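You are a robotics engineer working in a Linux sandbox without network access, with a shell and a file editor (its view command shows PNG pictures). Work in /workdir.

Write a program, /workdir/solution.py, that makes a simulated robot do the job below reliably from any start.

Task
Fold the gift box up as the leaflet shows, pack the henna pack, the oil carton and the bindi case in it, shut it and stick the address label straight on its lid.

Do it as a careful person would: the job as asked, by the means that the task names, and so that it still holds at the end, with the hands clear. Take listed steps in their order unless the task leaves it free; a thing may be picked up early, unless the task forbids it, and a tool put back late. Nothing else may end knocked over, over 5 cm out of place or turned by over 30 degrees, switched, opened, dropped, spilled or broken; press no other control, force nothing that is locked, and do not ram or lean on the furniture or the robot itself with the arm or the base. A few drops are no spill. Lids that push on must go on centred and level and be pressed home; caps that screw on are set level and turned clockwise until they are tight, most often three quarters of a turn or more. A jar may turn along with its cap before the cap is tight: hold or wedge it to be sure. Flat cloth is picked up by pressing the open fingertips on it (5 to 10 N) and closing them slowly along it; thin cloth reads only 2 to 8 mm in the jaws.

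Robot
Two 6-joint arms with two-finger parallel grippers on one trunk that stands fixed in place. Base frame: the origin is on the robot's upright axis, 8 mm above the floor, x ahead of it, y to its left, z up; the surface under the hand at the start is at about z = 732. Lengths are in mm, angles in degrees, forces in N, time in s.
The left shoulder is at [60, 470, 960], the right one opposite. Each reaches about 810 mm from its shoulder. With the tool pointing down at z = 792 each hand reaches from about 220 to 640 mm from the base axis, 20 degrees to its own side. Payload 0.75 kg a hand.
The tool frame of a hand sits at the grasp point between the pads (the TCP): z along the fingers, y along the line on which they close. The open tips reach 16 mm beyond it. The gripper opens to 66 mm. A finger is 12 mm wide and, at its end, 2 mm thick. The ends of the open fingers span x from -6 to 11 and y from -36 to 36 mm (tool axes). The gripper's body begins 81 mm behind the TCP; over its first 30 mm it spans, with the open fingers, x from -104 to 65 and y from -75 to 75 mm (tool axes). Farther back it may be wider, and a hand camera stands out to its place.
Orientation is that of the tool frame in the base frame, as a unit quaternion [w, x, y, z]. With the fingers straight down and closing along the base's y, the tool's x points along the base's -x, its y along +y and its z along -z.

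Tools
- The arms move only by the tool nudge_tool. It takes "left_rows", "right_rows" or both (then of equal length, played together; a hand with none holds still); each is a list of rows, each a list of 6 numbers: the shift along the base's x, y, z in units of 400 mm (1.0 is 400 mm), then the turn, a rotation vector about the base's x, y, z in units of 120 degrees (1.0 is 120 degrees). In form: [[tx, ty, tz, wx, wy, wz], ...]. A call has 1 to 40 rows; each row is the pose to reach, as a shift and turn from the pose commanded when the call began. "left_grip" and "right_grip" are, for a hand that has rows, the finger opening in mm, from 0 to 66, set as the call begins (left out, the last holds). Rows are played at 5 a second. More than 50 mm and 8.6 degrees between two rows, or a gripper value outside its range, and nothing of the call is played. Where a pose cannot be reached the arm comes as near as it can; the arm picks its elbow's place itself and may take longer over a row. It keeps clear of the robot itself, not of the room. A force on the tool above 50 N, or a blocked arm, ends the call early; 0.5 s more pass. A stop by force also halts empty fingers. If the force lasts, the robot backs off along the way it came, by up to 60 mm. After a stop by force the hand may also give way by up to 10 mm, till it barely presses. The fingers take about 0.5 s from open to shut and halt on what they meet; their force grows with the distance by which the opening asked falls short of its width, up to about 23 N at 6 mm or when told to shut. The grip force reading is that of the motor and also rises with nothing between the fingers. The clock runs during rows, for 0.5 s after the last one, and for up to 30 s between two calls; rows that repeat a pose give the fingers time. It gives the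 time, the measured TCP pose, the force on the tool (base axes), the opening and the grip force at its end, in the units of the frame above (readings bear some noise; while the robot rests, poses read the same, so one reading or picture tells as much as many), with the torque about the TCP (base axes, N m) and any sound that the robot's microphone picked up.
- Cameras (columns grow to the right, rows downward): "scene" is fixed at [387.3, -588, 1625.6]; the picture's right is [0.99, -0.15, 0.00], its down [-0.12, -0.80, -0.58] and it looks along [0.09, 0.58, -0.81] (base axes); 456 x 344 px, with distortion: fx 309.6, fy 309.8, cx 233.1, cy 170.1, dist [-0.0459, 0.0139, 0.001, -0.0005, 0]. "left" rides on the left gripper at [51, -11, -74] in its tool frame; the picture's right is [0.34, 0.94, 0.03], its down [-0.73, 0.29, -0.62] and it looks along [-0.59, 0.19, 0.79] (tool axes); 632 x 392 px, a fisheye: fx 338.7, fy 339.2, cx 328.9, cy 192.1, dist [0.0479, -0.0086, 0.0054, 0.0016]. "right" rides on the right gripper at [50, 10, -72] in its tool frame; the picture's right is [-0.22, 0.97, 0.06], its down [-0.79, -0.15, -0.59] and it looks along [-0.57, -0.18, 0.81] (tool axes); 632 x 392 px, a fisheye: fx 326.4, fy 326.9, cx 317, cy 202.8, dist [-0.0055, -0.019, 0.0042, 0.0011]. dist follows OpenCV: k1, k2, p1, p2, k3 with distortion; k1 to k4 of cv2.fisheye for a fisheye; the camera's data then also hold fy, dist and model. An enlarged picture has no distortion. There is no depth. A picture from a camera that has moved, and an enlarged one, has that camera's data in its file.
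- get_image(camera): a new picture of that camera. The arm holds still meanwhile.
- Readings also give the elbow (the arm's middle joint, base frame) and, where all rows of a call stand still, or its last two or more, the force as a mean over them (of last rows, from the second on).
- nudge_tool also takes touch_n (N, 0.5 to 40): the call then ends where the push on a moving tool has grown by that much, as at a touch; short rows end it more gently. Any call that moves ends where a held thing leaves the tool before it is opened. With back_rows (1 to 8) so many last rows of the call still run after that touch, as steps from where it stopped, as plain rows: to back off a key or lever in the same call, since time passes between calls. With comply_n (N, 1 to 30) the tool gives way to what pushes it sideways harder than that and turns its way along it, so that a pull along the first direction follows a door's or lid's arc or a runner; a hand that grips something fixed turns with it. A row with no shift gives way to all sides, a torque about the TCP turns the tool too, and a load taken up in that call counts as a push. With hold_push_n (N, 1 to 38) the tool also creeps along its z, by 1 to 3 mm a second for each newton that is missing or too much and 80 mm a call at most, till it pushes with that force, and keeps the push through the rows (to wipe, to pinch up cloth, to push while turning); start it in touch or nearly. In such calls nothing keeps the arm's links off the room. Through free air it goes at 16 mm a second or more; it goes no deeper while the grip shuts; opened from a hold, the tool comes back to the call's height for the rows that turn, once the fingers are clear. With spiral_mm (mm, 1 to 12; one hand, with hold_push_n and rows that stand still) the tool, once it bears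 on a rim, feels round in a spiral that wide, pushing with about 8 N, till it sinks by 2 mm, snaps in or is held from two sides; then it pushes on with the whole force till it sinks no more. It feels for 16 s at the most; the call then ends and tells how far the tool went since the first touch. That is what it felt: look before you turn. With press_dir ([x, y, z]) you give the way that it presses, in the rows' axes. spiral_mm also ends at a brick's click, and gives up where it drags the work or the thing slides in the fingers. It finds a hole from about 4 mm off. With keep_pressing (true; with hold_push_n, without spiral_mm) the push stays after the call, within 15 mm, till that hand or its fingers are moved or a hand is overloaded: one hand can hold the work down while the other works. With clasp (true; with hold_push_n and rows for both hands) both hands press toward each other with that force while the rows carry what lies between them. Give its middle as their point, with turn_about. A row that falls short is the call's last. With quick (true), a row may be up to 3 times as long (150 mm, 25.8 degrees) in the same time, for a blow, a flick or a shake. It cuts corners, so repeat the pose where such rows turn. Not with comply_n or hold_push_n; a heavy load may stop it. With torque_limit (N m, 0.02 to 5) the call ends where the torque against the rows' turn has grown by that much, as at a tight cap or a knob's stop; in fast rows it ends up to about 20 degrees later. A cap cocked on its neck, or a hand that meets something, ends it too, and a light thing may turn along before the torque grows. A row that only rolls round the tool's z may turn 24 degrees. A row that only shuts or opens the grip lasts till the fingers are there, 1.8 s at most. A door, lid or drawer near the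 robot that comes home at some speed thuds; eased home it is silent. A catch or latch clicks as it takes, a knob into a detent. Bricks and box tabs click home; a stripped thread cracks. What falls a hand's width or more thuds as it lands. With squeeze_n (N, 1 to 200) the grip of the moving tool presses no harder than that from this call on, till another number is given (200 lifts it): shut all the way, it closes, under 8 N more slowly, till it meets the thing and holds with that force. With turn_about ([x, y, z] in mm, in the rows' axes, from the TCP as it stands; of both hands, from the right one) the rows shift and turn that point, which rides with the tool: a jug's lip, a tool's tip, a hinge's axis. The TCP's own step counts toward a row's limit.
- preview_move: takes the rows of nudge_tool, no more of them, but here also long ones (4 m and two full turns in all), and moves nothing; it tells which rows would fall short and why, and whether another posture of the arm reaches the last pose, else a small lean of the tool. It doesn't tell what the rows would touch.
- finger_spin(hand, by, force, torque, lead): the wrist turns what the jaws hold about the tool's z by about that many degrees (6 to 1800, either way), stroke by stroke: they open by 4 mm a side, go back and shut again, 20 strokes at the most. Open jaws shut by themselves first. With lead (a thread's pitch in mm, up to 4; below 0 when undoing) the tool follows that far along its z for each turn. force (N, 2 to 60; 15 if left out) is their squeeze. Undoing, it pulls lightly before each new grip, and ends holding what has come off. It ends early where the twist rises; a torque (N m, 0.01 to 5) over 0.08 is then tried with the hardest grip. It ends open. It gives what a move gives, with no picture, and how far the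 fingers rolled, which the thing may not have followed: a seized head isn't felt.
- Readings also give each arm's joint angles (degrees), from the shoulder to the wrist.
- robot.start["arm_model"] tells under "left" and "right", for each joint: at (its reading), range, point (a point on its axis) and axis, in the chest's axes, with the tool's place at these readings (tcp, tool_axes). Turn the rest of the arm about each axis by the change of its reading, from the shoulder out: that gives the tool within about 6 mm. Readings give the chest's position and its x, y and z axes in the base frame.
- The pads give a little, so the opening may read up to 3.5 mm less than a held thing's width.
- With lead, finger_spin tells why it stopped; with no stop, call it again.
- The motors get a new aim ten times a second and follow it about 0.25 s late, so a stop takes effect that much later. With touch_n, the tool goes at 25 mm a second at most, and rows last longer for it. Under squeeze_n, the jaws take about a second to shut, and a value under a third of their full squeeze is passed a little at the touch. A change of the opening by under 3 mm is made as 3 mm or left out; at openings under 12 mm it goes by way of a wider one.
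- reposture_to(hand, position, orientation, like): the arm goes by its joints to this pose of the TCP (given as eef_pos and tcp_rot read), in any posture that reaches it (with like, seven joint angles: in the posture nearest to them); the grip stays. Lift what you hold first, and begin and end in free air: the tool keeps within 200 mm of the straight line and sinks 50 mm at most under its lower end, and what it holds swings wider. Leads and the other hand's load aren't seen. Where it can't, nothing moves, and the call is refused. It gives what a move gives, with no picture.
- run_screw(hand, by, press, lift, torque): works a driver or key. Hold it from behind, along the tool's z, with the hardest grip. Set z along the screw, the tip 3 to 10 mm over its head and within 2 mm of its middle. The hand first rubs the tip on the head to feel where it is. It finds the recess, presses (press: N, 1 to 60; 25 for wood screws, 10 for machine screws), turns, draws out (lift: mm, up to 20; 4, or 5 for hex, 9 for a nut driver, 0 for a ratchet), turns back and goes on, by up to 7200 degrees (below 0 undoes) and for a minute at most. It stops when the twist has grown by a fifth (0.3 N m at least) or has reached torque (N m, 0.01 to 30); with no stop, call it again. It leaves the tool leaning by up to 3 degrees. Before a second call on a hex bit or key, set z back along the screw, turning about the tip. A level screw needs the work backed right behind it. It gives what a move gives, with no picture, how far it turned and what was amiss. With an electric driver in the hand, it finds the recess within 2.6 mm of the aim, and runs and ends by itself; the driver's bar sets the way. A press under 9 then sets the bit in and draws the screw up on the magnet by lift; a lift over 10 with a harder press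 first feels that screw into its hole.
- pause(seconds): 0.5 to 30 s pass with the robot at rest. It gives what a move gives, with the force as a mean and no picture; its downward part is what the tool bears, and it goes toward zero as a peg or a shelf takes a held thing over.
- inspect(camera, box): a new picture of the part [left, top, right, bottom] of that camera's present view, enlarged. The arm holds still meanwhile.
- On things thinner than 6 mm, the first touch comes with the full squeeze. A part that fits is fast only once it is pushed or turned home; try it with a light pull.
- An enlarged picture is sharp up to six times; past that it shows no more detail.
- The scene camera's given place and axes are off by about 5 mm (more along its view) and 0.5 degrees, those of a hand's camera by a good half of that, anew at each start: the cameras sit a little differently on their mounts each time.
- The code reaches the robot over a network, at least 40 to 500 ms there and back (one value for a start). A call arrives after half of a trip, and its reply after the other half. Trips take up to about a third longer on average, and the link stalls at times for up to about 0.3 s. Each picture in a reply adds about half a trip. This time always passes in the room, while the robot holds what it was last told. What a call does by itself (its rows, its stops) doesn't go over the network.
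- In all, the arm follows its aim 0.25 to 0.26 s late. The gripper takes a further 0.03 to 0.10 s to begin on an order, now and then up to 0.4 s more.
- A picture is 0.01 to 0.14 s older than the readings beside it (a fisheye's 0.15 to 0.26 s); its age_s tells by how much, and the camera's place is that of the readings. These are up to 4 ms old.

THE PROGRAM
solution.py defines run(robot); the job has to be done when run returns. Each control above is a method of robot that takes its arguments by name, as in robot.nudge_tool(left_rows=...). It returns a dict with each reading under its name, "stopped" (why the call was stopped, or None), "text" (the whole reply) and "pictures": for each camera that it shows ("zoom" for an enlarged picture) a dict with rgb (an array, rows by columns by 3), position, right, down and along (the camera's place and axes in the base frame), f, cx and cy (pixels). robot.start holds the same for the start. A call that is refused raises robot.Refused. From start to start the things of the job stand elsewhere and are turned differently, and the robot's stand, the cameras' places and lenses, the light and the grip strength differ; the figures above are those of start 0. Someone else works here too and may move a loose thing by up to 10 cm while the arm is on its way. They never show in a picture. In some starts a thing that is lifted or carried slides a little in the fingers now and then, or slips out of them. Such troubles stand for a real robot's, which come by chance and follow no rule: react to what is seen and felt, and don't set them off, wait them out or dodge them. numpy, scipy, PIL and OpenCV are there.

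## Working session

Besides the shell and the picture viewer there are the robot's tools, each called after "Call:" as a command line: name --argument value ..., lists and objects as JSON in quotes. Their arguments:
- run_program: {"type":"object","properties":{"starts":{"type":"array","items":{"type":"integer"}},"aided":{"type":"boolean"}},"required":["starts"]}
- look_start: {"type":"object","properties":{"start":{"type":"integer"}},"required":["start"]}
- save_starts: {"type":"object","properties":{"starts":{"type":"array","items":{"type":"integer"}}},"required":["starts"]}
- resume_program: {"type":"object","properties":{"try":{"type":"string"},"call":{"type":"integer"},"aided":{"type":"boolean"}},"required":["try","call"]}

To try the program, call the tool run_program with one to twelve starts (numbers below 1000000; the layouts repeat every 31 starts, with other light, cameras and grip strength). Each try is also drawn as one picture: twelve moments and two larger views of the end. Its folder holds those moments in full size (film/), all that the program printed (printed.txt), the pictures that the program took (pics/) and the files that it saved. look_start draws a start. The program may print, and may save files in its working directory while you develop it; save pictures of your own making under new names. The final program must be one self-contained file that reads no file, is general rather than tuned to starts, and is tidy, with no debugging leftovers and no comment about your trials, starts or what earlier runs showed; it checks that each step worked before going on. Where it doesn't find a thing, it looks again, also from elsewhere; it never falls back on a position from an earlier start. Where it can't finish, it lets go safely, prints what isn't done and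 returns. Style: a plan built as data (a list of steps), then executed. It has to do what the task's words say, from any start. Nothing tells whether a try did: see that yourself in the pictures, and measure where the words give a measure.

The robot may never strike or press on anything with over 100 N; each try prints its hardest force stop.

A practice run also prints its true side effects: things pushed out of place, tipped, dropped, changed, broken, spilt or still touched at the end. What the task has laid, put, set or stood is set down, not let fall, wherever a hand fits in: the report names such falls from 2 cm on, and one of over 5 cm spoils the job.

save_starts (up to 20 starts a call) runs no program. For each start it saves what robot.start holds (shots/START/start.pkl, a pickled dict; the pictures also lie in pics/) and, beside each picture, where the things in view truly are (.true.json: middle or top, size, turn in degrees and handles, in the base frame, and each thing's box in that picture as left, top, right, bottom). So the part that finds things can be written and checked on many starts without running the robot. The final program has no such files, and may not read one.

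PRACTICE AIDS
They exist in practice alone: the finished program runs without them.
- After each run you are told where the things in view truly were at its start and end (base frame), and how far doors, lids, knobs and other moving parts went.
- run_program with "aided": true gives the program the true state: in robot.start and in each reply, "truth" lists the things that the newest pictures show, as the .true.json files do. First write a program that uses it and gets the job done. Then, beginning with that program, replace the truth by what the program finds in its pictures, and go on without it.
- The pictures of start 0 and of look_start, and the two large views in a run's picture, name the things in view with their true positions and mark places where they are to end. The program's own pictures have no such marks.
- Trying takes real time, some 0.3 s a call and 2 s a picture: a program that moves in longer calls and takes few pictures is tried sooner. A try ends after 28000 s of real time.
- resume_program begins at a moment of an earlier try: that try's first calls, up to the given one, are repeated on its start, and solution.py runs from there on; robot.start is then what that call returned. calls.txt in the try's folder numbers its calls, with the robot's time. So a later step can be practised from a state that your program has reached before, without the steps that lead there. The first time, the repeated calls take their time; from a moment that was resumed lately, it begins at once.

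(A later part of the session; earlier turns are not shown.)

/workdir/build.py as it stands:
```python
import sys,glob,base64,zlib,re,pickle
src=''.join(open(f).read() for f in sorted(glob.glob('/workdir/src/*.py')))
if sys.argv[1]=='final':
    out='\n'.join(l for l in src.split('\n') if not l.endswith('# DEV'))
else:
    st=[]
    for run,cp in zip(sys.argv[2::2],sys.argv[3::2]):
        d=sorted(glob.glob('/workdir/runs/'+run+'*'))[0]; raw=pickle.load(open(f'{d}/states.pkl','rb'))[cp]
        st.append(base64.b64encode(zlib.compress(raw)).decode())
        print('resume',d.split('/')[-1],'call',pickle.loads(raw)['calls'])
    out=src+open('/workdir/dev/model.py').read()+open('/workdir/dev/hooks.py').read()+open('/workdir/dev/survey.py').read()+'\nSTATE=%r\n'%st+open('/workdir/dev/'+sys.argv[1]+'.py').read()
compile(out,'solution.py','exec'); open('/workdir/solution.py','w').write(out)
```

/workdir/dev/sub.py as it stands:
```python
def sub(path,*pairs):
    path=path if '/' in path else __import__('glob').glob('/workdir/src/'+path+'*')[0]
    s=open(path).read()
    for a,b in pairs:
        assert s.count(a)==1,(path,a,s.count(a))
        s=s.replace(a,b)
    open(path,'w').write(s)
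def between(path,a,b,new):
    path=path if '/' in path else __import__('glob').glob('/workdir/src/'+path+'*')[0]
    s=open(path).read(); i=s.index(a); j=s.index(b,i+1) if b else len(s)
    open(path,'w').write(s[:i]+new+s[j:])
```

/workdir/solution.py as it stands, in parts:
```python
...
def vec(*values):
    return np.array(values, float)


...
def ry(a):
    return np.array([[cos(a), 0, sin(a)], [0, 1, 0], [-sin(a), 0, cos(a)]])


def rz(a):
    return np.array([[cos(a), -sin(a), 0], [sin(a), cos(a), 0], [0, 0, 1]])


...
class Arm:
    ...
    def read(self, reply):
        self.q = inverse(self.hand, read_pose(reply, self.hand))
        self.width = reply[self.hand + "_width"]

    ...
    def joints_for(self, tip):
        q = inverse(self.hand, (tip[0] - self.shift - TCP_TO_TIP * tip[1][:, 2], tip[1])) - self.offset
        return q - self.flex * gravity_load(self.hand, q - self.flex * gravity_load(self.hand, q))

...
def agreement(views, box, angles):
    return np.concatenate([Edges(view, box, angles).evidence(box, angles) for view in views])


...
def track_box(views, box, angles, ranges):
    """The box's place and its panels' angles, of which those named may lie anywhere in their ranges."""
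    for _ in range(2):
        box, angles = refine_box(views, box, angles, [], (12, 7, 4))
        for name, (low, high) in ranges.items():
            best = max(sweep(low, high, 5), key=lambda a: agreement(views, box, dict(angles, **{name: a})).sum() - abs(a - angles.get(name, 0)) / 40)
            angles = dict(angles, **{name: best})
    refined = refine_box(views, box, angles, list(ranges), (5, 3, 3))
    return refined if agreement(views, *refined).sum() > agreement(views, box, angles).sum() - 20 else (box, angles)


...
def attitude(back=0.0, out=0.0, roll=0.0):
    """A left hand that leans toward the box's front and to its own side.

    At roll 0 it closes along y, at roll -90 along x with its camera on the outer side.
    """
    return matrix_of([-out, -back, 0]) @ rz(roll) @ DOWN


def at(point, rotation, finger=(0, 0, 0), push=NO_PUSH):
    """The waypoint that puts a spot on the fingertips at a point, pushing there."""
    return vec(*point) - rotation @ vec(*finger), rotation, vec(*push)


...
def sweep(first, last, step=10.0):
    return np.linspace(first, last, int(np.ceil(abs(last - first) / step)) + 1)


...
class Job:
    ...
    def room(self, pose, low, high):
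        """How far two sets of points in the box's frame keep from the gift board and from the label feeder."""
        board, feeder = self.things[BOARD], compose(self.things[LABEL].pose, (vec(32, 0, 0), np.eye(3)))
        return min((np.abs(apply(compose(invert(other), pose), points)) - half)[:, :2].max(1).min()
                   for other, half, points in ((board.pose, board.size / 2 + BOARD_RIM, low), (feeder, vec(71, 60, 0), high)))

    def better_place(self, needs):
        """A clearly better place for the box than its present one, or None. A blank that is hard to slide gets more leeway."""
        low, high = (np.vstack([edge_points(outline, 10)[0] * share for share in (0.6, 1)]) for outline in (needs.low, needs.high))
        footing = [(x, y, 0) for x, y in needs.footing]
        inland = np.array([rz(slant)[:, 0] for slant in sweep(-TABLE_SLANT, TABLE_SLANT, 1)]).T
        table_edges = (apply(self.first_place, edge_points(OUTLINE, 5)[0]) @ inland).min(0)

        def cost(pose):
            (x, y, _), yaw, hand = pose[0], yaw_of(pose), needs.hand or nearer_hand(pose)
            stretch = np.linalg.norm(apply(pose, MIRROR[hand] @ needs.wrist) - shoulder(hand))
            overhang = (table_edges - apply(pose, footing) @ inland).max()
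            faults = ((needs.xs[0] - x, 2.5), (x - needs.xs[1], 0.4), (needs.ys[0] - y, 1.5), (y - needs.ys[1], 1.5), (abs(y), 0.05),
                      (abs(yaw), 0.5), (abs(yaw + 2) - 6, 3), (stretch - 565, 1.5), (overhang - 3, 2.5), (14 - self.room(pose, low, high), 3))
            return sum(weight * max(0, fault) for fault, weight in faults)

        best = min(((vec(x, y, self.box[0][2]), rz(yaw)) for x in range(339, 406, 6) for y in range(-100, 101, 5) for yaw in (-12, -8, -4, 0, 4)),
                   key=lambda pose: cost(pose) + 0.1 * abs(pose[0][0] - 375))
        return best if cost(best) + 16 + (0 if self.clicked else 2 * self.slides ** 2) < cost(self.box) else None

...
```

```bash
cd /workdir && sed -n 1500,1790p solution.py
```

```text
        self.move(hand, [at((-3, 85, 66), attitude(14, -4, -180))], 80)

    # ------------------------------------------------------------ packing

    def way_in(self, slot, along, width=30):
        """Waypoints that bring a gift to its slot, tilted so that the hand clears the walls and the open lid."""
        x, y, roll, tilt, slide = slot
        r = attitude(tilt, 0, roll) @ ry(along) if roll == -90 else attitude(8, tilt, roll)
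        low = vec(x, y, CARD + 4 + GRASP_HEIGHT + width / 2 * abs(sin(tilt)))
        return ([at(point, attitude(15, 0, roll) @ ry(along * (roll == -90))) for point in ((-30, 185, 100), (-25, 60, 100))]
                + [at(low - distance * r[:, 2] + (shift, 0, 0), r) for distance, shift in ((70, slide), (35, slide), (12, 0), (0, 0), (0, slide))])

    def best_grasp(self, gift, slot):
        """The most upright fingertip pose that takes a gift by its long sides, and its lean along the gift."""
        arm, obstacles, found = self.arms["left"], self.obstacles(), []
        leans = [along for along in ((0, -8, 8, -16, 16) if slot[2] == -90 else (8, 0, 16))
                 if all(arm.reaches(self.placed("left", waypoint)[:2]) for waypoint in self.way_in(slot, along))]
        for turn, along, across in itertools.product((0, 180), leans, (0, -6, 6, -12, 12, -18, 18)):
            rotation = gift.pose[1] @ rz(turn) @ rx(across) @ ry(along) @ DOWN
            position = gift.pose[0] + (GRASP_HEIGHT - gift.size[2] / 2 + abs(sin(across)) * gift.size[1] / 2) * UP
            way = [(position + z * UP, rotation) for z in (0, 40, 80)]
            if all(arm.reaches(pose, 2) for pose in way):
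                cramped = max(0, 10 - min(clearance(pose, obstacles) for pose in way))
                found.append((abs(along - leans[0]) + 2 * abs(across) + 3 * cramped + abs(arm.joints_for(way[0])[5] + 60) / 40, way[0], along))
        if not found:
            raise Failed(f"the {gift.name} is out of reach")
        return min(found, key=lambda entry: entry[0])[1:]

    def approach(self, name, slot):
        """Bring the open fingers over a gift; if it is no longer under them, find it anew."""
        gift = self.find(name)
        for _ in range(3):
            if self.in_box(name):
                raise Failed(f"the {name} lies in the box already")
            (position, rotation), along = self.best_grasp(gift, slot)
            self.travel("left", (position, rotation), 90)
            self.rig.move({"left": [(position + 40 * UP, rotation)]}, 120, dwell=1)
            seen, (share,) = fit_block([self.rig.look("left")], gift, (3, 3, 0.01, 0.01, 0.01, 3, 0.01, 0.01, 0.01))
            if share > 0.3 and np.linalg.norm(seen.pose[0] - gift.pose[0]) < 5:
                break
            before, gift = gift, self.find(name)
            if np.linalg.norm(before.pose[0] - gift.pose[0]) < 4:
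                self.travel("left", (position, rotation), 90)
                break
        return gift, (position, rotation), along

    def in_box(self, name):
        return name in self.things and np.all(np.abs(apply(invert(self.box), self.things[name].pose[0])[:2]) < (52, 88))

    def holds(self, gift):
        return gift.size[1] - 7 < self.arms["left"].width < gift.size[1] + 13

    def check_hold(self, gift):
        if not self.holds(gift):
            del self.things[gift.name]
            raise Failed(f"the {gift.name} slipped out of the fingers")

    def watch_box(self):
        """Set the right hand's camera on the box; gives a test of whether the box is still where it was."""
        self.move("right", [at((-15, 270, 150), attitude(10, 28, -90))], 150, grip=66, dwell=1)
        view = self.rig.look("right")
        state = refine_box([view], self.box, self.angles, [])
        edges = Edges(view, *state)
        shown = edges.evidence(*state) > 0

        def unmoved():
            edges.view = self.rig.look("right")
            return edges.evidence(*state)[shown].sum() >= 0

        return unmoved

    def pack(self, name, slot):
        if self.better_place(FOR_PACKING):
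            self.make_room(FOR_PACKING)
        box_unmoved = self.watch_box()
        gift, (position, rotation), along = self.approach(name, slot)
        above = position + 80 * UP, rotation
        self.rig.move({"left": [(position + 30 * UP, rotation)]}, 100, {"left": min(66, gift.size[1] + 21)}, 1)
        self.rig.move({"left": [(position, rotation)]}, 50, dwell=1)
        self.rig.move({"left": [(position, rotation)]}, grips={"left": 0}, dwell=6, squeeze_n=GENTLE_GRIP)
        if not self.holds(gift):
            raise Failed(f"the fingers missed the {name}")
        try:
            self.rig.move({"left": [above]})
            self.check_hold(gift)
            self.put(gift, slot, along, box_unmoved)
        except Failed:
            if self.holds(gift) and name in self.things:
                self.travel("left", above, 90, load=gift.size[0])
                self.rig.move({"left": [above, (position + 2 * UP, rotation)]}, 60)
            raise

    def put(self, gift, slot, along, box_unmoved):
        arm = self.arms["left"]
        width = arm.width + 1
        way = self.way_in(slot, along, width)
        self.travel("left", self.placed("left", way[0]), 90, load=gift.size[0])
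        if not box_unmoved():
            raise Failed("the box has moved")
        for path, speed in ((way[:1], 100), (way[1:4], 100), (way[4:], 40)):
            self.move("left", path, speed, dwell=1)
            self.check_hold(gift)
            if np.linalg.norm(arm.tip[0] - arm.goal[0]) > 12:
                self.move("left", way[3::-1], 60)
                raise Failed(f"something is in the {gift.name}'s way")
        self.rig.grip("left", np.hypot(width, gift.size[2]) + 2.5, squeeze_n=200)
        del self.things[gift.name]
        self.move("left", way[3:4], 40)
        self.move("left", way[2::-1], 140)

    def packed(self, name):
        """Whether a gift's colour shows in the box."""
        views, size = self.survey({}), USUAL_SIZES[name]
        inside = apply(self.box, list(itertools.product(range(-46, 47, 2), range(-76, 77, 2), (CARD + size[2],))))
        card = apply(self.box, list(itertools.product((50,), range(-60, 61, 10), range(40, 111, 10))))
        areas = [4 * np.nansum(sample(tinted(view, name, card), view.project(inside))) for view in views]
        return self.in_box(name) or max(areas) > 0.15 * size[0] * size[1]

    # ------------------------------------------------------------ shutting

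    def lid_crease(self, point, flat, lid=None):
        pose = panel_poses(self.angles if lid is None else dict(self.angles, lid=lid))["lid"]
        return Hinge(apply(pose, vec(*point, CARD / 2)), pose[1] @ vec(*flat, 0), pose[1] @ UP), pose[1] @ ry(90)

    def twist(self, starts, hinge, r, radius, angle):
        """Take a free panel, which stands at its start angle, in each hand; then bend them over in turn."""
        def spot(a, back=0.0):
            return at(hinge.behind(a, radius, 0), matrix_of(a * np.cross(hinge.flat, hinge.square)) @ r, (2, 0, back - 6))

        for hand, start in starts.items():
            self.move(hand, [spot(start, 50)], 140, grip=40)
            self.move(hand, [spot(start)], 80)
            self.rig.grip(hand, 0)
        held = {}
        for hand, start in starts.items():
            angles = [a for a in sweep(start, angle, 5) if self.can_follow(hand, [spot(a)])]
            held[hand] = angles[-1]
            self.move(hand, [spot(a) for a in angles], 60)
            self.wait(11)
            self.move(hand, [spot(a) for a in angles[::-1] if a > 0.41 * held[hand]], 80)
        for hand, angle in held.items():
            self.move(hand, [spot(KEPT_SHARE * angle)], 80)
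            self.rig.grip(hand, 20)
            self.move(hand, [spot(KEPT_SHARE * angle, 50), spot(0, 50)], 100)

    def bend_wings(self):
        hinge, lid = self.lid_crease((174, 77), (0, 1))
        self.move(HANDS, [at((20, 150, 180), attitude(0, 21, -90))], 150)
        self.twist({hand: self.angles[hand + " wing"] for hand in HANDS}, hinge, lid @ attitude(0, 21, -90), 32, 126)
        self.move(HANDS, [at((30, 160, 170), attitude(0, 25, -90))], 150)

    def crease_wings(self):
        """Fold both wings on with one fingertip each, and close the other fingers on the lid's back."""
        def spot(a, width, back=0.0):
            return at(hinge.behind(a, 29), lid @ attitude(0, 68, -90), (-5, -width / 2, back))

        (hinge, lid), first = self.lid_crease((168, 77), (0, 1)), min(self.angles[hand + " wing"] for hand in HANDS)
        self.move(HANDS, [at((30, 160, 170), attitude(0, 25, -90)), spot(first, 36, 32)], 140, grip=36)
        self.move(HANDS, [spot(first, 36, 8)] + [spot(a, 36) for a in sweep(first, 115)], 50)
        for a, width in ((127, 26), (140, 21.5), (152, 16.5)):
            self.move(HANDS, [spot(a, width)], 50, grip=width)
        self.wait(10)
        position, r, _ = spot(a, width)
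        self.move(HANDS, [at(position + (-6, 8, 0), r)], 50, grip=50)
        self.move(HANDS, [at(position + (-10, 60, 15), r)], 80)

    def bend_flap(self):
        hand, (hinge, lid) = self.near, self.lid_crease((202.6, 63), (1, 0))
        self.pin_wall(OTHER[hand])
        self.move(hand, [at((0, 160, 190), attitude(0, 45, 20))], 150)
        self.twist({hand: self.angles["flap"]}, hinge, lid @ attitude(0, 66, 90), 27, 100)
        self.move(hand, [at((0, 160, 190), attitude(0, 45, 20))], 150)

    def shut_lid(self):
        """Swing the lid down with one fingertip on its back and one bending the flap just enough to pass the front wall.

        The flap keeps its spring, which holds the lid shut.
        """
        def astride(lid, flap, force, width=29, back=0.0):
            hinge, axes = self.lid_crease((202.6, 35), (1, 0), lid)
            return at(hinge.behind(flap, 27), axes @ attitude(-8 - lid / 4.5, 14, -90), (2, -width / 2, back), -force * hinge.flat)

        def on_top(lid, force, above=0.0):
            hinge, _ = self.lid_crease((181, 35), (1, 0), lid)
            return at(hinge.behind(0, 0) + above * UP, attitude(4, 6, -90), (2, 18, 0), -force * UP)

        hand, lid, flap = self.near, self.angles["lid"], self.angles["flap"]
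        if lid > 60:
            raise Failed("something in the box keeps the lid from closing")
        self.pin_wall(OTHER[hand])
        self.move(hand, [at((20, 130, 215), attitude(0, 25, -90)), astride(lid, flap, 0, 34, 32)], 140, grip=34)
        self.move(hand, [astride(lid, flap, 0, 34, 8)] + [astride(lid, a, (a - flap) / 12, 34) for a in sweep(flap, 100)], 50)
        self.move(hand, [astride(lid, 100, 4)], grip=29)
        self.move(hand, [astride(a, np.interp(a, (30, 55), (100, 112)), 5) for a in sweep(lid, 72, 5)], 60)
        self.move(hand, [astride(72, 100, 0)], 40)
        self.move(hand, [on_top(75, 2)], 80, grip=36)
        self.move(hand, [on_top(a, 3) for a in sweep(80, 90, 5)] + [on_top(90, 9)], 40)
        self.pressed_home = self.arms[hand].tip[0][2] - self.arms[hand].goal[0][2] < 3.5
        self.wait(15)
        self.move(hand, [on_top(90, 0), on_top(90, 0, 60)], 40)

    def is_shut(self):
        """Whether the lid was felt to go all the way down and is seen to stay there."""
        pressed_home, self.pressed_home = self.pressed_home, False
        if pressed_home:
            self.angles.update({"flap": 88, "left wing": 89, "right wing": 89})
            if self.stands({"lid": 91}, 15):
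                return True
        self.survey({"lid": 50, "flap": 70})
        return False

    # ------------------------------------------------------------ the label

    def peel_label(self):
        """Hook the label's free end upward with one fingertip, pinch it and peel it off the feeder."""
        self.rest(HANDS)
        edge, hinge = compose(self.find(LABEL).pose, (vec(-15, 0, 0), np.eye(3))), Hinge((0, 0, 0), (-1, 0, 0))

        def spot(point, width, angle=0):
            """Till the label has risen, the hook goes no deeper than keeps the other finger above the feeder."""
            depth = np.interp(angle, (25, 58), (min(10, 66 * sin(lean) - 3), 10))
            return at(point, attitude(lean, 0, -90), (2, -width / 2, -depth))

        lean = 9
        self.travel("right", self.placed("right", spot((-20, 0, 45), 66), edge), 105)
        for lean in (15, 12, 9, 7, 5):
            if self.rig.would_reach("right", self.placed("right", spot((-34, 0, 0), 66), edge)):
                break
        self.move("right", [spot((-31, 0, z), 66) for z in (25, 1)], 60, dwell=1, frame=edge)
        self.move("right", [spot(hinge.behind(a, 23 - a / 40, 0), 66, a) for a in sweep(0, 58)], 25, dwell=1, frame=edge)
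        for width, dwell in ((44, 0), (22, 0), (0, 4)):
            self.move("right", [spot(hinge.behind(58, 21.5, 0), width, 58)], 55, width, dwell, edge)
        self.move("right", [spot(point, 0, 58) for point in ((0, 0, 45), (15, 0, 75), (25, 0, 110))], 30, frame=edge)

    def holds_label(self):
        """Hold the label aslant over the lid, and see with the other hand's camera how it sits in the fingers."""
        self.things.pop(LABEL, None)
        over = self.placed("right", at((0, 0, LID_HEIGHT + 58), attitude(42, 0, -90)))
        self.travel("right", over, 150)
        self.rig.move({"right": [over]}, dwell=1)
        guess = Block(LABEL, (apply(self.arms["right"].tip, (2, 0, 22.6)), self.box[1] @ ry(48)), USUAL_SIZES[LABEL])
        views = []
        for point, r in (((45, 105, 140), attitude(-12, 25, -105)), ((90, 85, 150), attitude(-12, 18, -130))):
            self.move("left", [at(point, r)], 150, grip=66, dwell=1)
            views.append(self.rig.look("left"))
        self.stand_by("left")
        label, shares = fit_block(views, guess, (4, 4, 1, 0.01, 4, 8, 3, 3, 0.01), (30, 20, 12, 8, 5, 4))
        if shares.mean() > 0.42:
            self.things[LABEL] = label
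        return LABEL in self.things

    def stick_label(self):
        """Set the label's far end on the lid, lay it down, pin that end, let go and press the rest on."""
        hinge, (centre, axes) = Hinge((LID_MIDDLE + 39, 0, LID_HEIGHT), (-1, 0, 0)), self.things[LABEL].pose
        pinch, r = self.unplaced("right", self.arms["right"].tip, (centre, axes))
        r = ry(48) @ rz(atan2(r[1, 2], r[0, 2])) @ ry(-48) @ attitude(42, 0, -90)
        path = [hinge.behind(a, 39 - pinch[0] - (48 - a) / 20, 0) + (0, pinch[1], 0) for a in sweep(48, 8)]
        self.move("right", [at(point, r) for point in [path[0] + 8 * UP] + path], 30)
        pressing, edge = attitude(-10, 55, -90), (10, 0, 0)

        def press(x, above=0.0, force=0.0):
            return at((LID_MIDDLE + x, 0, LID_HEIGHT + above), pressing, edge, -force * UP)

        self.move("left", [at((25, 120, 130), pressing, edge), press(27, 10)], 140, grip=0)
        self.move("left", [press(27), press(27, 0, 7)], 30, dwell=2)
        self.move("right", [at(path[-1], r, (0, -5, 0))], 30, grip=10, dwell=2)
        self.move("right", [at(path[-1] + shift, r, (0, -5, 0)) for shift in ((-20, 0, 6), (-25, 20, 40))], 35)
        self.stand_by("right")
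        for x in sweep(32, -32, 13):
            self.move("left", [press(x, 12), press(x), press(x, 0, 6), press(x, 0, 6), press(x), press(x, 12)], 40)

    def label_sits(self):
        """Whether the label is seen to lie straight in the middle of the lid."""
        self.survey({"lid": 91})
        self.rest("right")
        views = list(itertools.islice(self.look_round("left", apply(self.box, (LID_MIDDLE, 0, LID_HEIGHT)), 210), 2))
        guess = search_block(views, LABEL, USUAL_SIZES[LABEL], self.box[0][2] + LID_HEIGHT, self.box[0], 60)
        label, shares = fit_block(views, guess, (4, 4, 1, 1, 2, 5, 0.01, 0.01, 0.01), (6, 4, 4))
        position, _ = pose = compose(invert(self.box), label.pose)
        return shares.mean() > 0.5 and np.hypot(position[0] - LID_MIDDLE, position[1]) < 15 and abs(wrap(yaw_of(pose), 180)) < 8


# ---------------------------------------------------------------- the plan

Step = collections.namedtuple("Step", "title action check tries", defaults=(3,))


def make_plan(job):
    def find(name):
        return Step(f"find the {name}", lambda: job.find(name), lambda: name in job.things, 2)
```

```bash
cd /workdir && python3 - <<'E'
exec(open('/workdir/dev/sub.py').read())
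sub('37',("""            best = max(sweep(low, high, 5), key=lambda a: agreement(views, box, dict(angles, **{name: a})).sum() - abs(a - angles.get(name, 0)) / 40)
""","""            best = max(sweep(low, high, 5),
                       key=lambda a: agreement(views, box, dict(angles, **{name: a})).sum() - abs(a - angles.get(name, 0)) / 40)
"""))
sub('54',("""                      (abs(yaw), 0.5), (abs(yaw + 2) - 6, 3), (stretch - 565, 1.5), (overhang - 3, 2.5), (14 - self.room(pose, low, high), 3))
""","""                      (abs(yaw), 0.5), (abs(yaw + 2) - 6, 3), (stretch - 565, 1.5), (overhang - 3, 2.5),
                      (14 - self.room(pose, low, high), 3))
"""),("""        best = min(((vec(x, y, self.box[0][2]), rz(yaw)) for x in range(339, 406, 6) for y in range(-100, 101, 5) for yaw in (-12, -8, -4, 0, 4)),
                   key=lambda pose: cost(pose) + 0.1 * abs(pose[0][0] - 375))
""","""        places = itertools.product(range(339, 406, 6), range(-100, 101, 5), (-12, -8, -4, 0, 4))
        best = min(((vec(x, y, self.box[0][2]), rz(yaw)) for x, y, yaw in places),
                   key=lambda pose: cost(pose) + 0.1 * abs(pose[0][0] - 375))
"""))
sub('60',("""        return ([at(point, attitude(15, 0, roll) @ ry(along * (roll == -90))) for point in ((-30, 185, 100), (-25, 60, 100))]
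                + [at(low - distance * r[:, 2] + (shift, 0, 0), r) for distance, shift in ((70, slide), (35, slide), (12, 0), (0, 0), (0, slide))])
""","""        descent = (70, slide), (35, slide), (12, 0), (0, 0), (0, slide)
        return ([at(point, attitude(15, 0, roll) @ ry(along * (roll == -90))) for point in ((-30, 185, 100), (-25, 60, 100))]
                + [at(low - distance * r[:, 2] + (shift, 0, 0), r) for distance, shift in descent])
"""),("""                found.append((abs(along - leans[0]) + 2 * abs(across) + 3 * cramped + abs(arm.joints_for(way[0])[5] + 60) / 40, way[0], along))
""","""                twisted = abs(arm.joints_for(way[0])[5] + 60)
                found.append((abs(along - leans[0]) + 2 * abs(across) + 3 * cramped + twisted / 40, way[0], along))
"""))
E
sed -i "s/if not l.endswith('# DEV'))$/if not l.endswith('# DEV')); out=re.sub(r'\\\\n{4,}','\\\\n\\\\n\\\\n',out)/" build.py; grep -n "DEV" build.py; python3 build.py final && awk 'length>140' solution.py | wc -l; grep -c "" solution.py; python3 -c "
import re;s=open('solution.py').read();print(len(re.findall(r'\n{4,}',s)))
import solution"; tail -32 solution.py; rm -rf __pycache__
```

```text
4:    out='\n'.join(l for l in src.split('\n') if not l.endswith('# DEV')); out=re.sub(r'\n{4,}','\n\n\n',out)
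0
1865
0
        Step("peel the label off its feeder", job.peel_label, job.holds_label),
        Step("stick the label on the lid", job.stick_label, job.label_sits, 1),
    ]


def carry_out(job, step):
    for _ in range(step.tries):
        try:
            step.action()
        except Failed as trouble:
            print(f"Trouble at '{step.title}': {trouble}.")
            job.draw_back()
        if step.check():
            return
    raise Failed("its check failed")


def run(robot):
    job = Job(Rig(robot))
    plan = make_plan(job)
    try:
        while plan:
            carry_out(job, plan[0])
            plan.pop(0)
        print("The box is folded, packed, shut and labelled.")
    except (Failed, robot.Refused) as trouble:
        print(f"Could not {plan[0].title}: {trouble}. Not done: {'; '.join(step.title for step in plan)}.")
        with contextlib.suppress(Failed, robot.Refused):
            job.draw_back()
    if job.box:
        with contextlib.suppress(Failed, robot.Refused):
            job.rest(HANDS)
```

Call:
run_program --starts '[77,78,79,80,81,93,94,95,96,97,98,99]'

```text
start 77: the program ran to its end; ended at 1711 s after 701 calls; force stops 0; side effects: none; picture: runs/098_start77/film.png
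truly, at the start (base frame, mm): gift box middle [342.0, -157.0, 739.0], turned -71.0 degrees; henna pack middle [603.0, 229.0, 754.0], turned -87.0 degrees; gift box inside top [346.0, -155.0, 741.0], turned -71.0 degrees; oil carton middle [532.0, 176.0, 758.0], turned -164.0 degrees; bindi case middle [452.0, 160.0, 754.0], turned -164.0 degrees; address label middle [273.0, -430.0, 813.0], turned -88.0 degrees; gift box back wall middle [416.0, -131.0, 739.0], turned to -0.0 degrees (shut 90.0, open 0.0); gift box right outer wall middle [380.0, -265.0, 739.0], turned to -0.0 degrees (shut 90.0, open 0.0); gift box right back ear middle [450.0, -232.0, 739.0], turned to 0.0 degrees (shut 90.0, open 0.0); gift box front wall middle [269.0, -182.0, 739.0], turned to 0.0 degrees (shut 90.0, open 0.0); gift box right wall top middle [390.0, -293.0, 739.0], turned to -0.0 degrees (shut 90.0, open 0.0); gift box right front ear middle [305.0, -283.0, 739.0], turned to -0.0 degrees (shut 90.0, open 0.0); gift box right inner wall middle [400.0, -321.0, 739.0], turned to -0.0 degrees (shut 90.0, open 0.0); gift box lid middle [488.0, -105.0, 739.0], turned to -0.0 degrees (shut 90.0, open 0.0); gift box right lid wing middle [520.0, -196.0, 739.0], turned to 0.0 degrees (shut 90.0, open 0.0); gift box left outer wall middle [304.0, -48.0, 739.0], turned to -0.0 degrees (shut 90.0, open 0.0)
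truly, at the end (base frame, mm): address label middle [380.0, -2.0, 792.0], turned -91.0 degrees; label feeder middle [316.0, -429.0, 775.0], turned -88.0 degrees; gift box right wall top middle [379.0, -90.0, 793.0], turned to 84.0 degrees (shut 90.0, open 0.0); gift box left wall top middle [380.0, 81.0, 792.0], turned to 87.7 degrees (shut 90.0, open 0.0); gift box right outer wall middle [379.0, -93.0, 766.0], turned to 89.5 degrees (shut 90.0, open 0.0); gift box right inner wall middle [379.0, -86.0, 767.0], turned to 95.2 degrees (shut 90.0, open 0.0); gift box left outer wall middle [380.0, 84.0, 766.0], turned to 89.5 degrees (shut 90.0, open 0.0); gift board middle [538.0, 192.0, 742.0], turned -58.0 degrees; gift box left inner wall middle [380.0, 77.0, 767.0], turned to 91.5 degrees (shut 90.0, open 0.0); gift box left lid wing middle [380.0, 73.0, 771.0], turned to 88.8 degrees (shut 90.0, open 0.0); gift box lid middle [380.0, -4.0, 790.0], turned to 91.5 degrees (shut 90.0, open 0.0)
truly, parts that move: gift box back wall turns from 90 (shut) to 0 (open) degrees: -0 at the start, -0 to 111 on the way, 91.2 at the end; gift box right outer wall turns from 90 (shut) to 0 (open) degrees: -0 at the start, -0.8 to 92.2 on the way, 89.5 at the end; gift box right back ear turns from 90 (shut) to 0 (open) degrees: 0 at the start, -1 to 150.8 on the way, 89.4 at the end; gift box front wall turns from 90 (shut) to 0 (open) degrees: 0 at the start, 0 to 136.3 on the way, 89.3 at the end; gift box right wall top turns from 90 (shut) to 0 (open) degrees: -0 at the start, -0 to 93.9 on the way, 84 at the end; gift box right front ear turns from 90 (shut) to 0 (open) degrees: -0 at the start, -3.5 to 160.2 on the way, 89.4 at the end; gift box right inner wall turns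 from 90 (shut) to 0 (open) degrees: -0 at the start, -0 to 112.1 on the way, 95.2 at the end; gift box lid turns from 90 (shut) to 0 (open) degrees: -0 at the start, -2 to 91.5 on the way, 91.5 at the end
The box is folded, packed, shut and labelled.

start 78: the program ran to its end; ended at 1495 s after 710 calls; force stops 0; side effects: none; picture: runs/098_start78/film.png
truly, at the start (base frame, mm): gift box middle [318.0, -61.0, 746.0], turned -90.0 degrees; henna pack middle [462.0, 166.0, 761.0], turned 98.0 degrees; gift box inside top [322.0, -61.0, 747.0], turned -90.0 degrees; oil carton middle [521.0, 161.0, 763.0], turned 115.0 degrees; bindi case middle [604.0, 165.0, 761.0], turned 171.0 degrees; address label middle [292.0, -421.0, 819.0], turned -111.0 degrees; gift box right outer wall middle [318.0, -176.0, 746.0], turned to -0.0 degrees (shut 90.0, open 0.0); gift box right wall top middle [318.0, -206.0, 746.0], turned to -0.0 degrees (shut 90.0, open 0.0); gift box right back ear middle [395.0, -168.0, 746.0], turned to 0.0 degrees (shut 90.0, open 0.0); gift box right front ear middle [242.0, -168.0, 746.0], turned to -0.0 degrees (shut 90.0, open 0.0); gift box right inner wall middle [318.0, -235.0, 746.0], turned to -0.0 degrees (shut 90.0, open 0.0); gift box back wall middle [396.0, -61.0, 746.0], turned to -0.0 degrees (shut 90.0, open 0.0); gift box front wall middle [240.0, -61.0, 746.0], turned to 0.0 degrees (shut 90.0, open 0.0); gift box right lid wing middle [473.0, -157.0, 746.0], turned to 0.0 degrees (shut 90.0, open 0.0); gift box lid middle [473.0, -61.0, 746.0], turned to -0.0 degrees (shut 90.0, open 0.0); gift box left outer wall middle [318.0, 54.0, 746.0], turned to -0.0 degrees (shut 90.0, open 0.0)
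truly, at the end (base frame, mm): gift box inside top [377.0, -15.0, 747.0], turned -99.0 degrees; address label middle [376.0, -5.0, 798.0], turned -100.0 degrees; label feeder middle [333.0, -436.0, 782.0], turned -111.0 degrees; gift box right wall top middle [359.0, -99.0, 799.0], turned to 92.5 degrees (shut 90.0, open 0.0); gift box right outer wall middle [359.0, -102.0, 772.0], turned to 89.5 degrees (shut 90.0, open 0.0); gift box right inner wall middle [360.0, -95.0, 773.0], turned to 86.7 degrees (shut 90.0, open 0.0); gift box right lid wing middle [361.0, -91.0, 777.0], turned to 88.8 degrees (shut 90.0, open 0.0); gift box left wall top middle [386.0, 70.0, 798.0], turned to 94.9 degrees (shut 90.0, open 0.0); gift box left outer wall middle [387.0, 73.0, 772.0], turned to 89.5 degrees (shut 90.0, open 0.0); gift box left inner wall middle [386.0, 66.0, 772.0], turned to 84.3 degrees (shut 90.0, open 0.0); gift board middle [533.0, 146.0, 748.0], turned 84.0 degrees; gift box lid middle [373.0, -14.0, 796.0], turned to 91.5 degrees (shut 90.0, open 0.0); gift box back wall middle [423.0, -22.0, 772.0], turned to 91.2 degrees (shut 90.0, open 0.0); gift box front wall middle [322.0, -6.0, 772.0], turned to 89.3 degrees (shut 90.0, open 0.0); gift box tuck flap middle [325.0, -7.0, 771.0], turned to 88.0 degrees (shut 90.0, open 0.0)
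truly, parts that move: gift box right outer wall turns from 90 (shut) to 0 (open) degrees: -0 at the start, -1.7 to 91.4 on the way, 89.5 at the end; gift box right wall top turns from 90 (shut) to 0 (open) degrees: -0 at the start, -0 to 98.2 on the way, 92.5 at the end; gift box right back ear turns from 90 (shut) to 0 (open) degrees: 0 at the start, -1.1 to 153.7 on the way, 89.4 at the end; gift box right front ear turns from 90 (shut) to 0 (open) degrees: -0 at the start, -7.4 to 155.7 on the way, 89.4 at the end; gift box right inner wall turns from 90 (shut) to 0 (open) degrees: -0 at the start, -0 to 110.8 on the way, 86.7 at the end; gift box back wall turns from 90 (shut) to 0 (open) degrees: -0 at the start, -0 to 110.4 on the way, 91.2 at the end; gift box front wall turns from 90 (shut) to 0 (open) degrees: 0 at the start, 0 to 138.2 on the way, 89.3 at the end; gift box right lid wing turns from 90 (shut) to 0 (open) degrees: 0 at the start, -0.4 to 146.1 on the way, 88.8 at the end
The box is folded, packed, shut and labelled.

start 79: the program ran to its end; ended at 1636 s after 731 calls; force stops 2, the hardest at 50 N; side effects: none; picture: runs/098_start79/film.png
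truly, at the start (base frame, mm): gift box middle [400.0, 96.0, 744.0], turned -63.0 degrees; henna pack middle [365.0, 411.0, 760.0], turned -60.0 degrees; gift box inside top [404.0, 98.0, 746.0], turned -63.0 degrees; oil carton middle [421.0, 443.0, 763.0], turned 103.0 degrees; bindi case middle [473.0, 464.0, 759.0], turned -41.0 degrees; address label middle [522.0, -246.0, 818.0], turned -62.0 degrees; gift box front wall middle [331.0, 61.0, 744.0], turned to 0.0 degrees (shut 90.0, open 0.0); gift box right front ear middle [381.0, -34.0, 744.0], turned to -0.0 degrees (shut 90.0, open 0.0); gift box left front ear middle [283.0, 156.0, 744.0], turned to -0.0 degrees (shut 90.0, open 0.0); gift box left inner wall middle [321.0, 251.0, 744.0], turned to -0.0 degrees (shut 90.0, open 0.0); gift box right outer wall middle [453.0, -6.0, 744.0], turned to -0.0 degrees (shut 90.0, open 0.0); gift box left wall top middle [334.0, 225.0, 744.0], turned to -0.0 degrees (shut 90.0, open 0.0); gift box left back ear middle [419.0, 227.0, 744.0], turned to 0.0 degrees (shut 90.0, open 0.0); gift box left outer wall middle [347.0, 198.0, 744.0], turned to -0.0 degrees (shut 90.0, open 0.0); gift box right wall top middle [466.0, -33.0, 744.0], turned to -0.0 degrees (shut 90.0, open 0.0); gift board middle [420.0, 437.0, 747.0], turned 115.0 degrees
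truly, at the end (base frame, mm): address label middle [388.0, -3.0, 797.0], turned -91.0 degrees; gift board middle [420.0, 437.0, 747.0], turned 115.0 degrees; gift box left wall top middle [388.0, 81.0, 797.0], turned to 87.5 degrees (shut 90.0, open 0.0); label feeder middle [561.0, -226.0, 780.0], turned -62.0 degrees; gift box right wall top middle [385.0, -90.0, 797.0], turned to 87.8 degrees (shut 90.0, open 0.0); gift box left outer wall middle [388.0, 84.0, 771.0], turned to 89.5 degrees (shut 90.0, open 0.0); gift box right outer wall middle [384.0, -93.0, 771.0], turned to 89.5 degrees (shut 90.0, open 0.0); gift box left inner wall middle [388.0, 77.0, 772.0], turned to 91.8 degrees (shut 90.0, open 0.0); gift box right inner wall middle [385.0, -86.0, 772.0], turned to 91.4 degrees (shut 90.0, open 0.0); gift box right lid wing middle [385.0, -82.0, 776.0], turned to 88.8 degrees (shut 90.0, open 0.0); gift box lid middle [387.0, -4.0, 795.0], turned to 91.5 degrees (shut 90.0, open 0.0)
truly, parts that move: gift box front wall turns from 90 (shut) to 0 (open) degrees: 0 at the start, 0 to 137.6 on the way, 89.3 at the end; gift box right front ear turns from 90 (shut) to 0 (open) degrees: -0 at the start, -6.1 to 161.3 on the way, 89.4 at the end; gift box left front ear turns from 90 (shut) to 0 (open) degrees: -0 at the start, -6.1 to 154.2 on the way, 89.4 at the end; gift box left inner wall turns from 90 (shut) to 0 (open) degrees: -0 at the start, -0 to 111.2 on the way, 91.8 at the end; gift box right outer wall turns from 90 (shut) to 0 (open) degrees: -0 at the start, -0 to 91.9 on the way, 89.5 at the end; gift box left wall top turns from 90 (shut) to 0 (open) degrees: -0 at the start, -0 to 98.6 on the way, 87.5 at the end; gift box left back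 ear turns from 90 (shut) to 0 (open) degrees: 0 at the start, -1 to 154.1 on the way, 89.4 at the end; gift box left outer wall turns from 90 (shut) to 0 (open) degrees: -0 at the start, -0 to 90.5 on the way, 89.5 at the end
Trouble at 'make room to fold': the right hand cannot reach along its path.
Trouble at 'make room to fold': a hand ran into something.
Trouble at 'raise the front wall': a hand ran into something.
The box is folded, packed, shut and labelled.

start 80: the program ran to its end; ended at 1457 s after 666 calls; force stops 0; side effects: none; picture: runs/098_start80/film.png
truly, at the start (base frame, mm): gift box middle [299.0, 14.0, 740.0], turned -89.0 degrees; henna pack middle [297.0, 433.0, 755.0], turned 36.0 degrees; gift box inside top [303.0, 14.0, 742.0], turned -89.0 degrees; oil carton middle [356.0, 362.0, 758.0], turned 63.0 degrees; bindi case middle [405.0, 316.0, 754.0], turned 154.0 degrees; address label middle [413.0, -299.0, 814.0], turned -68.0 degrees; gift box right outer wall middle [300.0, -101.0, 740.0], turned to -0.0 degrees (shut 90.0, open 0.0); gift box front wall middle [221.0, 14.0, 740.0], turned to 0.0 degrees (shut 90.0, open 0.0); gift box right front ear middle [223.0, -94.0, 740.0], turned to -0.0 degrees (shut 90.0, open 0.0); gift box back wall middle [377.0, 15.0, 740.0], turned to -0.0 degrees (shut 90.0, open 0.0); gift box right wall top middle [300.0, -131.0, 740.0], turned to -0.0 degrees (shut 90.0, open 0.0); gift box right back ear middle [376.0, -92.0, 740.0], turned to 0.0 degrees (shut 90.0, open 0.0); gift box right inner wall middle [300.0, -160.0, 740.0], turned to 0.0 degrees (shut 90.0, open 0.0); gift box left outer wall middle [297.0, 129.0, 740.0], turned to -0.0 degrees (shut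 90.0, open 0.0); gift box left front ear middle [221.0, 121.0, 740.0], turned to -0.0 degrees (shut 90.0, open 0.0); gift box lid middle [453.0, 16.0, 740.0], turned to -0.0 degrees (shut 90.0, open 0.0)
truly, at the end (base frame, mm): address label middle [393.0, -1.0, 793.0], turned -90.0 degrees; gift board middle [345.0, 368.0, 743.0], turned 42.0 degrees; label feeder middle [447.0, -285.0, 776.0], turned -67.0 degrees; gift box right wall top middle [391.0, -84.0, 793.0], turned to 88.1 degrees (shut 90.0, open 0.0); gift box left wall top middle [388.0, 86.0, 793.0], turned to 92.1 degrees (shut 90.0, open 0.0); gift box right outer wall middle [392.0, -88.0, 767.0], turned to 89.5 degrees (shut 90.0, open 0.0); gift box left outer wall middle [387.0, 89.0, 767.0], turned to 89.5 degrees (shut 90.0, open 0.0); gift box right inner wall middle [391.0, -81.0, 768.0], turned to 91.2 degrees (shut 90.0, open 0.0); gift box right lid wing middle [392.0, -77.0, 772.0], turned to 88.8 degrees (shut 90.0, open 0.0); gift box left inner wall middle [388.0, 82.0, 767.0], turned to 87.1 degrees (shut 90.0, open 0.0); gift box lid middle [390.0, 1.0, 791.0], turned to 91.5 degrees (shut 90.0, open 0.0)
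truly, parts that move: gift box right outer wall turns from 90 (shut) to 0 (open) degrees: -0 at the start, -0.3 to 91.2 on the way, 89.5 at the end; gift box front wall turns from 90 (shut) to 0 (open) degrees: 0 at the start, 0 to 137.5 on the way, 89.3 at the end; gift box right front ear turns from 90 (shut) to 0 (open) degrees: -0 at the start, -6 to 159.3 on the way, 89.4 at the end; gift box back wall turns from 90 (shut) to 0 (open) degrees: -0 at the start, -0 to 110.2 on the way, 91.1 at the end; gift box right wall top turns from 90 (shut) to 0 (open) degrees: -0 at the start, -0.6 to 98.3 on the way, 88.1 at the end; gift box right back ear turns from 90 (shut) to 0 (open) degrees: 0 at the start, -5.6 to 149.8 on the way, 89.4 at the end; gift box right inner wall turns from 90 (shut) to 0 (open) degrees: 0 at the start, 0 to 110.1 on the way, 91.2 at the end; gift box left outer wall turns from 90 (shut) to 0 (open) degrees: -0 at the start, -0 to 90.5 on the way, 89.5 at the end
The box is folded, packed, shut and labelled.

start 81: the program ran to its end; ended at 1504 s after 650 calls; force stops 0; side effects: none; picture: runs/098_start81/film.png
truly, at the start (base frame, mm): gift box middle [324.0, -14.0, 744.0], turned -90.0 degrees; henna pack middle [424.0, 311.0, 759.0], turned -28.0 degrees; gift box inside top [328.0, -14.0, 746.0], turned -90.0 degrees; oil carton middle [490.0, 350.0, 761.0], turned 65.0 degrees; bindi case middle [550.0, 411.0, 758.0], turned -161.0 degrees; address label middle [443.0, -379.0, 818.0], turned -67.0 degrees; gift box left inner wall middle [323.0, 160.0, 744.0], turned to -0.0 degrees (shut 90.0, open 0.0); gift box left wall top middle [323.0, 131.0, 744.0], turned to -0.0 degrees (shut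 90.0, open 0.0); gift box left outer wall middle [323.0, 101.0, 744.0], turned to -0.0 degrees (shut 90.0, open 0.0); gift box left back ear middle [400.0, 94.0, 744.0], turned to 0.0 degrees (shut 90.0, open 0.0); gift box front wall middle [246.0, -14.0, 744.0], turned to 0.0 degrees (shut 90.0, open 0.0); gift box right front ear middle [248.0, -122.0, 744.0], turned to -0.0 degrees (shut 90.0, open 0.0); gift box left front ear middle [247.0, 93.0, 744.0], turned to -0.0 degrees (shut 90.0, open 0.0); gift box right outer wall middle [325.0, -129.0, 744.0], turned to -0.0 degrees (shut 90.0, open 0.0); gift box left lid wing middle [479.0, 83.0, 744.0], turned to 0.0 degrees (shut 90.0, open 0.0); gift box right wall top middle [325.0, -159.0, 744.0], turned to -0.0 degrees (shut 90.0, open 0.0)
truly, at the end (base frame, mm): address label middle [379.0, 2.0, 797.0], turned -90.0 degrees; label feeder middle [483.0, -362.0, 780.0], turned -67.0 degrees; gift board middle [500.0, 348.0, 747.0], turned 128.0 degrees; gift box left wall top middle [375.0, 85.0, 797.0], turned to 94.8 degrees (shut 90.0, open 0.0); gift box right wall top middle [379.0, -85.0, 797.0], turned to 94.0 degrees (shut 90.0, open 0.0); gift box left outer wall middle [375.0, 89.0, 771.0], turned to 89.5 degrees (shut 90.0, open 0.0); gift box right outer wall middle [379.0, -88.0, 771.0], turned to 89.5 degrees (shut 90.0, open 0.0); gift box left inner wall middle [376.0, 81.0, 771.0], turned to 84.4 degrees (shut 90.0, open 0.0); gift box right inner wall middle [379.0, -81.0, 771.0], turned to 85.2 degrees (shut 90.0, open 0.0); gift box right lid wing middle [379.0, -77.0, 776.0], turned to 88.8 degrees (shut 90.0, open 0.0); gift box lid middle [378.0, 0.0, 795.0], turned to 91.5 degrees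 (shut 90.0, open 0.0)
truly, parts that move: gift box left inner wall turns from 90 (shut) to 0 (open) degrees: -0 at the start, -0 to 111.4 on the way, 84.4 at the end; gift box left wall top turns from 90 (shut) to 0 (open) degrees: -0 at the start, -0.6 to 99.5 on the way, 94.8 at the end; gift box left outer wall turns from 90 (shut) to 0 (open) degrees: -0 at the start, -0 to 90.5 on the way, 89.5 at the end; gift box left back ear turns from 90 (shut) to 0 (open) degrees: 0 at the start, -4.8 to 149.6 on the way, 89.4 at the end; gift box front wall turns from 90 (shut) to 0 (open) degrees: 0 at the start, 0 to 137.8 on the way, 89.3 at the end; gift box right front ear turns from 90 (shut) to 0 (open) degrees: -0 at the start, -6.6 to 156.5 on the way, 89.4 at the end; gift box left front ear turns from 90 (shut) to 0 (open) degrees: -0 at the start, -6.6 to 161.6 on the way, 89.4 at the end; gift box right outer wall turns from 90 (shut) to 0 (open) degrees: -0 at the start, -0.2 to 91.2 on the way, 89.5 at the end
The box is folded, packed, shut and labelled.

start 93: the program ran to its end; ended at 1404 s after 634 calls; force stops 0; side effects: none; picture: runs/098_start93/film.png
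truly, at the start (base frame, mm): gift box middle [367.0, 45.0, 734.0], turned -72.0 degrees; henna pack middle [540.0, 341.0, 749.0], turned 67.0 degrees; gift box inside top [371.0, 46.0, 735.0], turned -72.0 degrees; oil carton middle [470.0, 352.0, 752.0], turned 85.0 degrees; bindi case middle [412.0, 369.0, 748.0], turned 121.0 degrees; address label middle [425.0, -357.0, 808.0], turned -62.0 degrees; gift box right front ear middle [326.0, -80.0, 734.0], turned to -0.0 degrees (shut 90.0, open 0.0); gift box right outer wall middle [402.0, -65.0, 734.0], turned to -0.0 degrees (shut 90.0, open 0.0); gift box front wall middle [293.0, 22.0, 734.0], turned to 0.0 degrees (shut 90.0, open 0.0); gift box right wall top middle [411.0, -93.0, 734.0], turned to -0.0 degrees (shut 90.0, open 0.0); gift board middle [478.0, 366.0, 736.0], turned -102.0 degrees; gift box right inner wall middle [419.0, -121.0, 734.0], turned to -0.0 degrees (shut 90.0, open 0.0); gift box right back ear middle [472.0, -34.0, 734.0], turned to 0.0 degrees (shut 90.0, open 0.0); gift box back wall middle [441.0, 69.0, 734.0], turned to -0.0 degrees (shut 90.0, open 0.0); gift box left lid wing middle [486.0, 184.0, 734.0], turned to 0.0 degrees (shut 90.0, open 0.0); gift box left front ear middle [261.0, 124.0, 734.0], turned to -0.0 degrees (shut 90.0, open 0.0)
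truly, at the end (base frame, mm): address label middle [405.0, 27.0, 786.0], turned -91.0 degrees; label feeder middle [464.0, -336.0, 770.0], turned -62.0 degrees; gift board middle [478.0, 366.0, 736.0], turned -102.0 degrees; gift box left wall top middle [401.0, 112.0, 787.0], turned to 93.3 degrees (shut 90.0, open 0.0); gift box left outer wall middle [401.0, 116.0, 761.0], turned to 89.5 degrees (shut 90.0, open 0.0); gift box left inner wall middle [401.0, 108.0, 761.0], turned to 85.9 degrees (shut 90.0, open 0.0); gift box right wall top middle [401.0, -58.0, 787.0], turned to 94.8 degrees (shut 90.0, open 0.0); gift box right front ear middle [372.0, -58.0, 759.0], turned to 89.4 degrees (shut 90.0, open 0.0); gift box right outer wall middle [401.0, -62.0, 761.0], turned to 89.5 degrees (shut 90.0, open 0.0); gift box right inner wall middle [401.0, -54.0, 761.0], turned to 84.4 degrees (shut 90.0, open 0.0); gift box right lid wing middle [402.0, -50.0, 765.0], turned to 88.8 degrees (shut 90.0, open 0.0); gift box lid middle [402.0, 27.0, 785.0], turned to 91.5 degrees (shut 90.0, open 0.0); gift box front wall middle [349.0, 27.0, 760.0], turned to 89.3 degrees (shut 90.0, open 0.0); gift box tuck flap middle [352.0, 27.0, 759.0], turned to 88.0 degrees (shut 90.0, open 0.0)
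truly, parts that move: gift box right front ear turns from 90 (shut) to 0 (open) degrees: -0 at the start, -4.5 to 160.8 on the way, 89.4 at the end; gift box right outer wall turns from 90 (shut) to 0 (open) degrees: -0 at the start, -0.1 to 91.5 on the way, 89.5 at the end; gift box front wall turns from 90 (shut) to 0 (open) degrees: 0 at the start, 0 to 136.8 on the way, 89.3 at the end; gift box right wall top turns from 90 (shut) to 0 (open) degrees: -0 at the start, -0.5 to 99.1 on the way, 94.8 at the end; gift box right inner wall turns from 90 (shut) to 0 (open) degrees: -0 at the start, -0 to 110.5 on the way, 84.4 at the end; gift box right back ear turns from 90 (shut) to 0 (open) degrees: 0 at the start, -3.5 to 149 on the way, 89.4 at the end; gift box back wall turns from 90 (shut) to 0 (open) degrees: -0 at the start, -0 to 108.7 on the way, 91.1 at the end; gift box left lid wing turns from 90 (shut) to 0 (open) degrees: 0 at the start, -0.7 to 147.3 on the way, 88.8 at the end
The box is folded, packed, shut and labelled.

start 94: the program ran to its end; ended at 1650 s after 719 calls; force stops 0; side effects: none; picture: runs/098_start94/film.png
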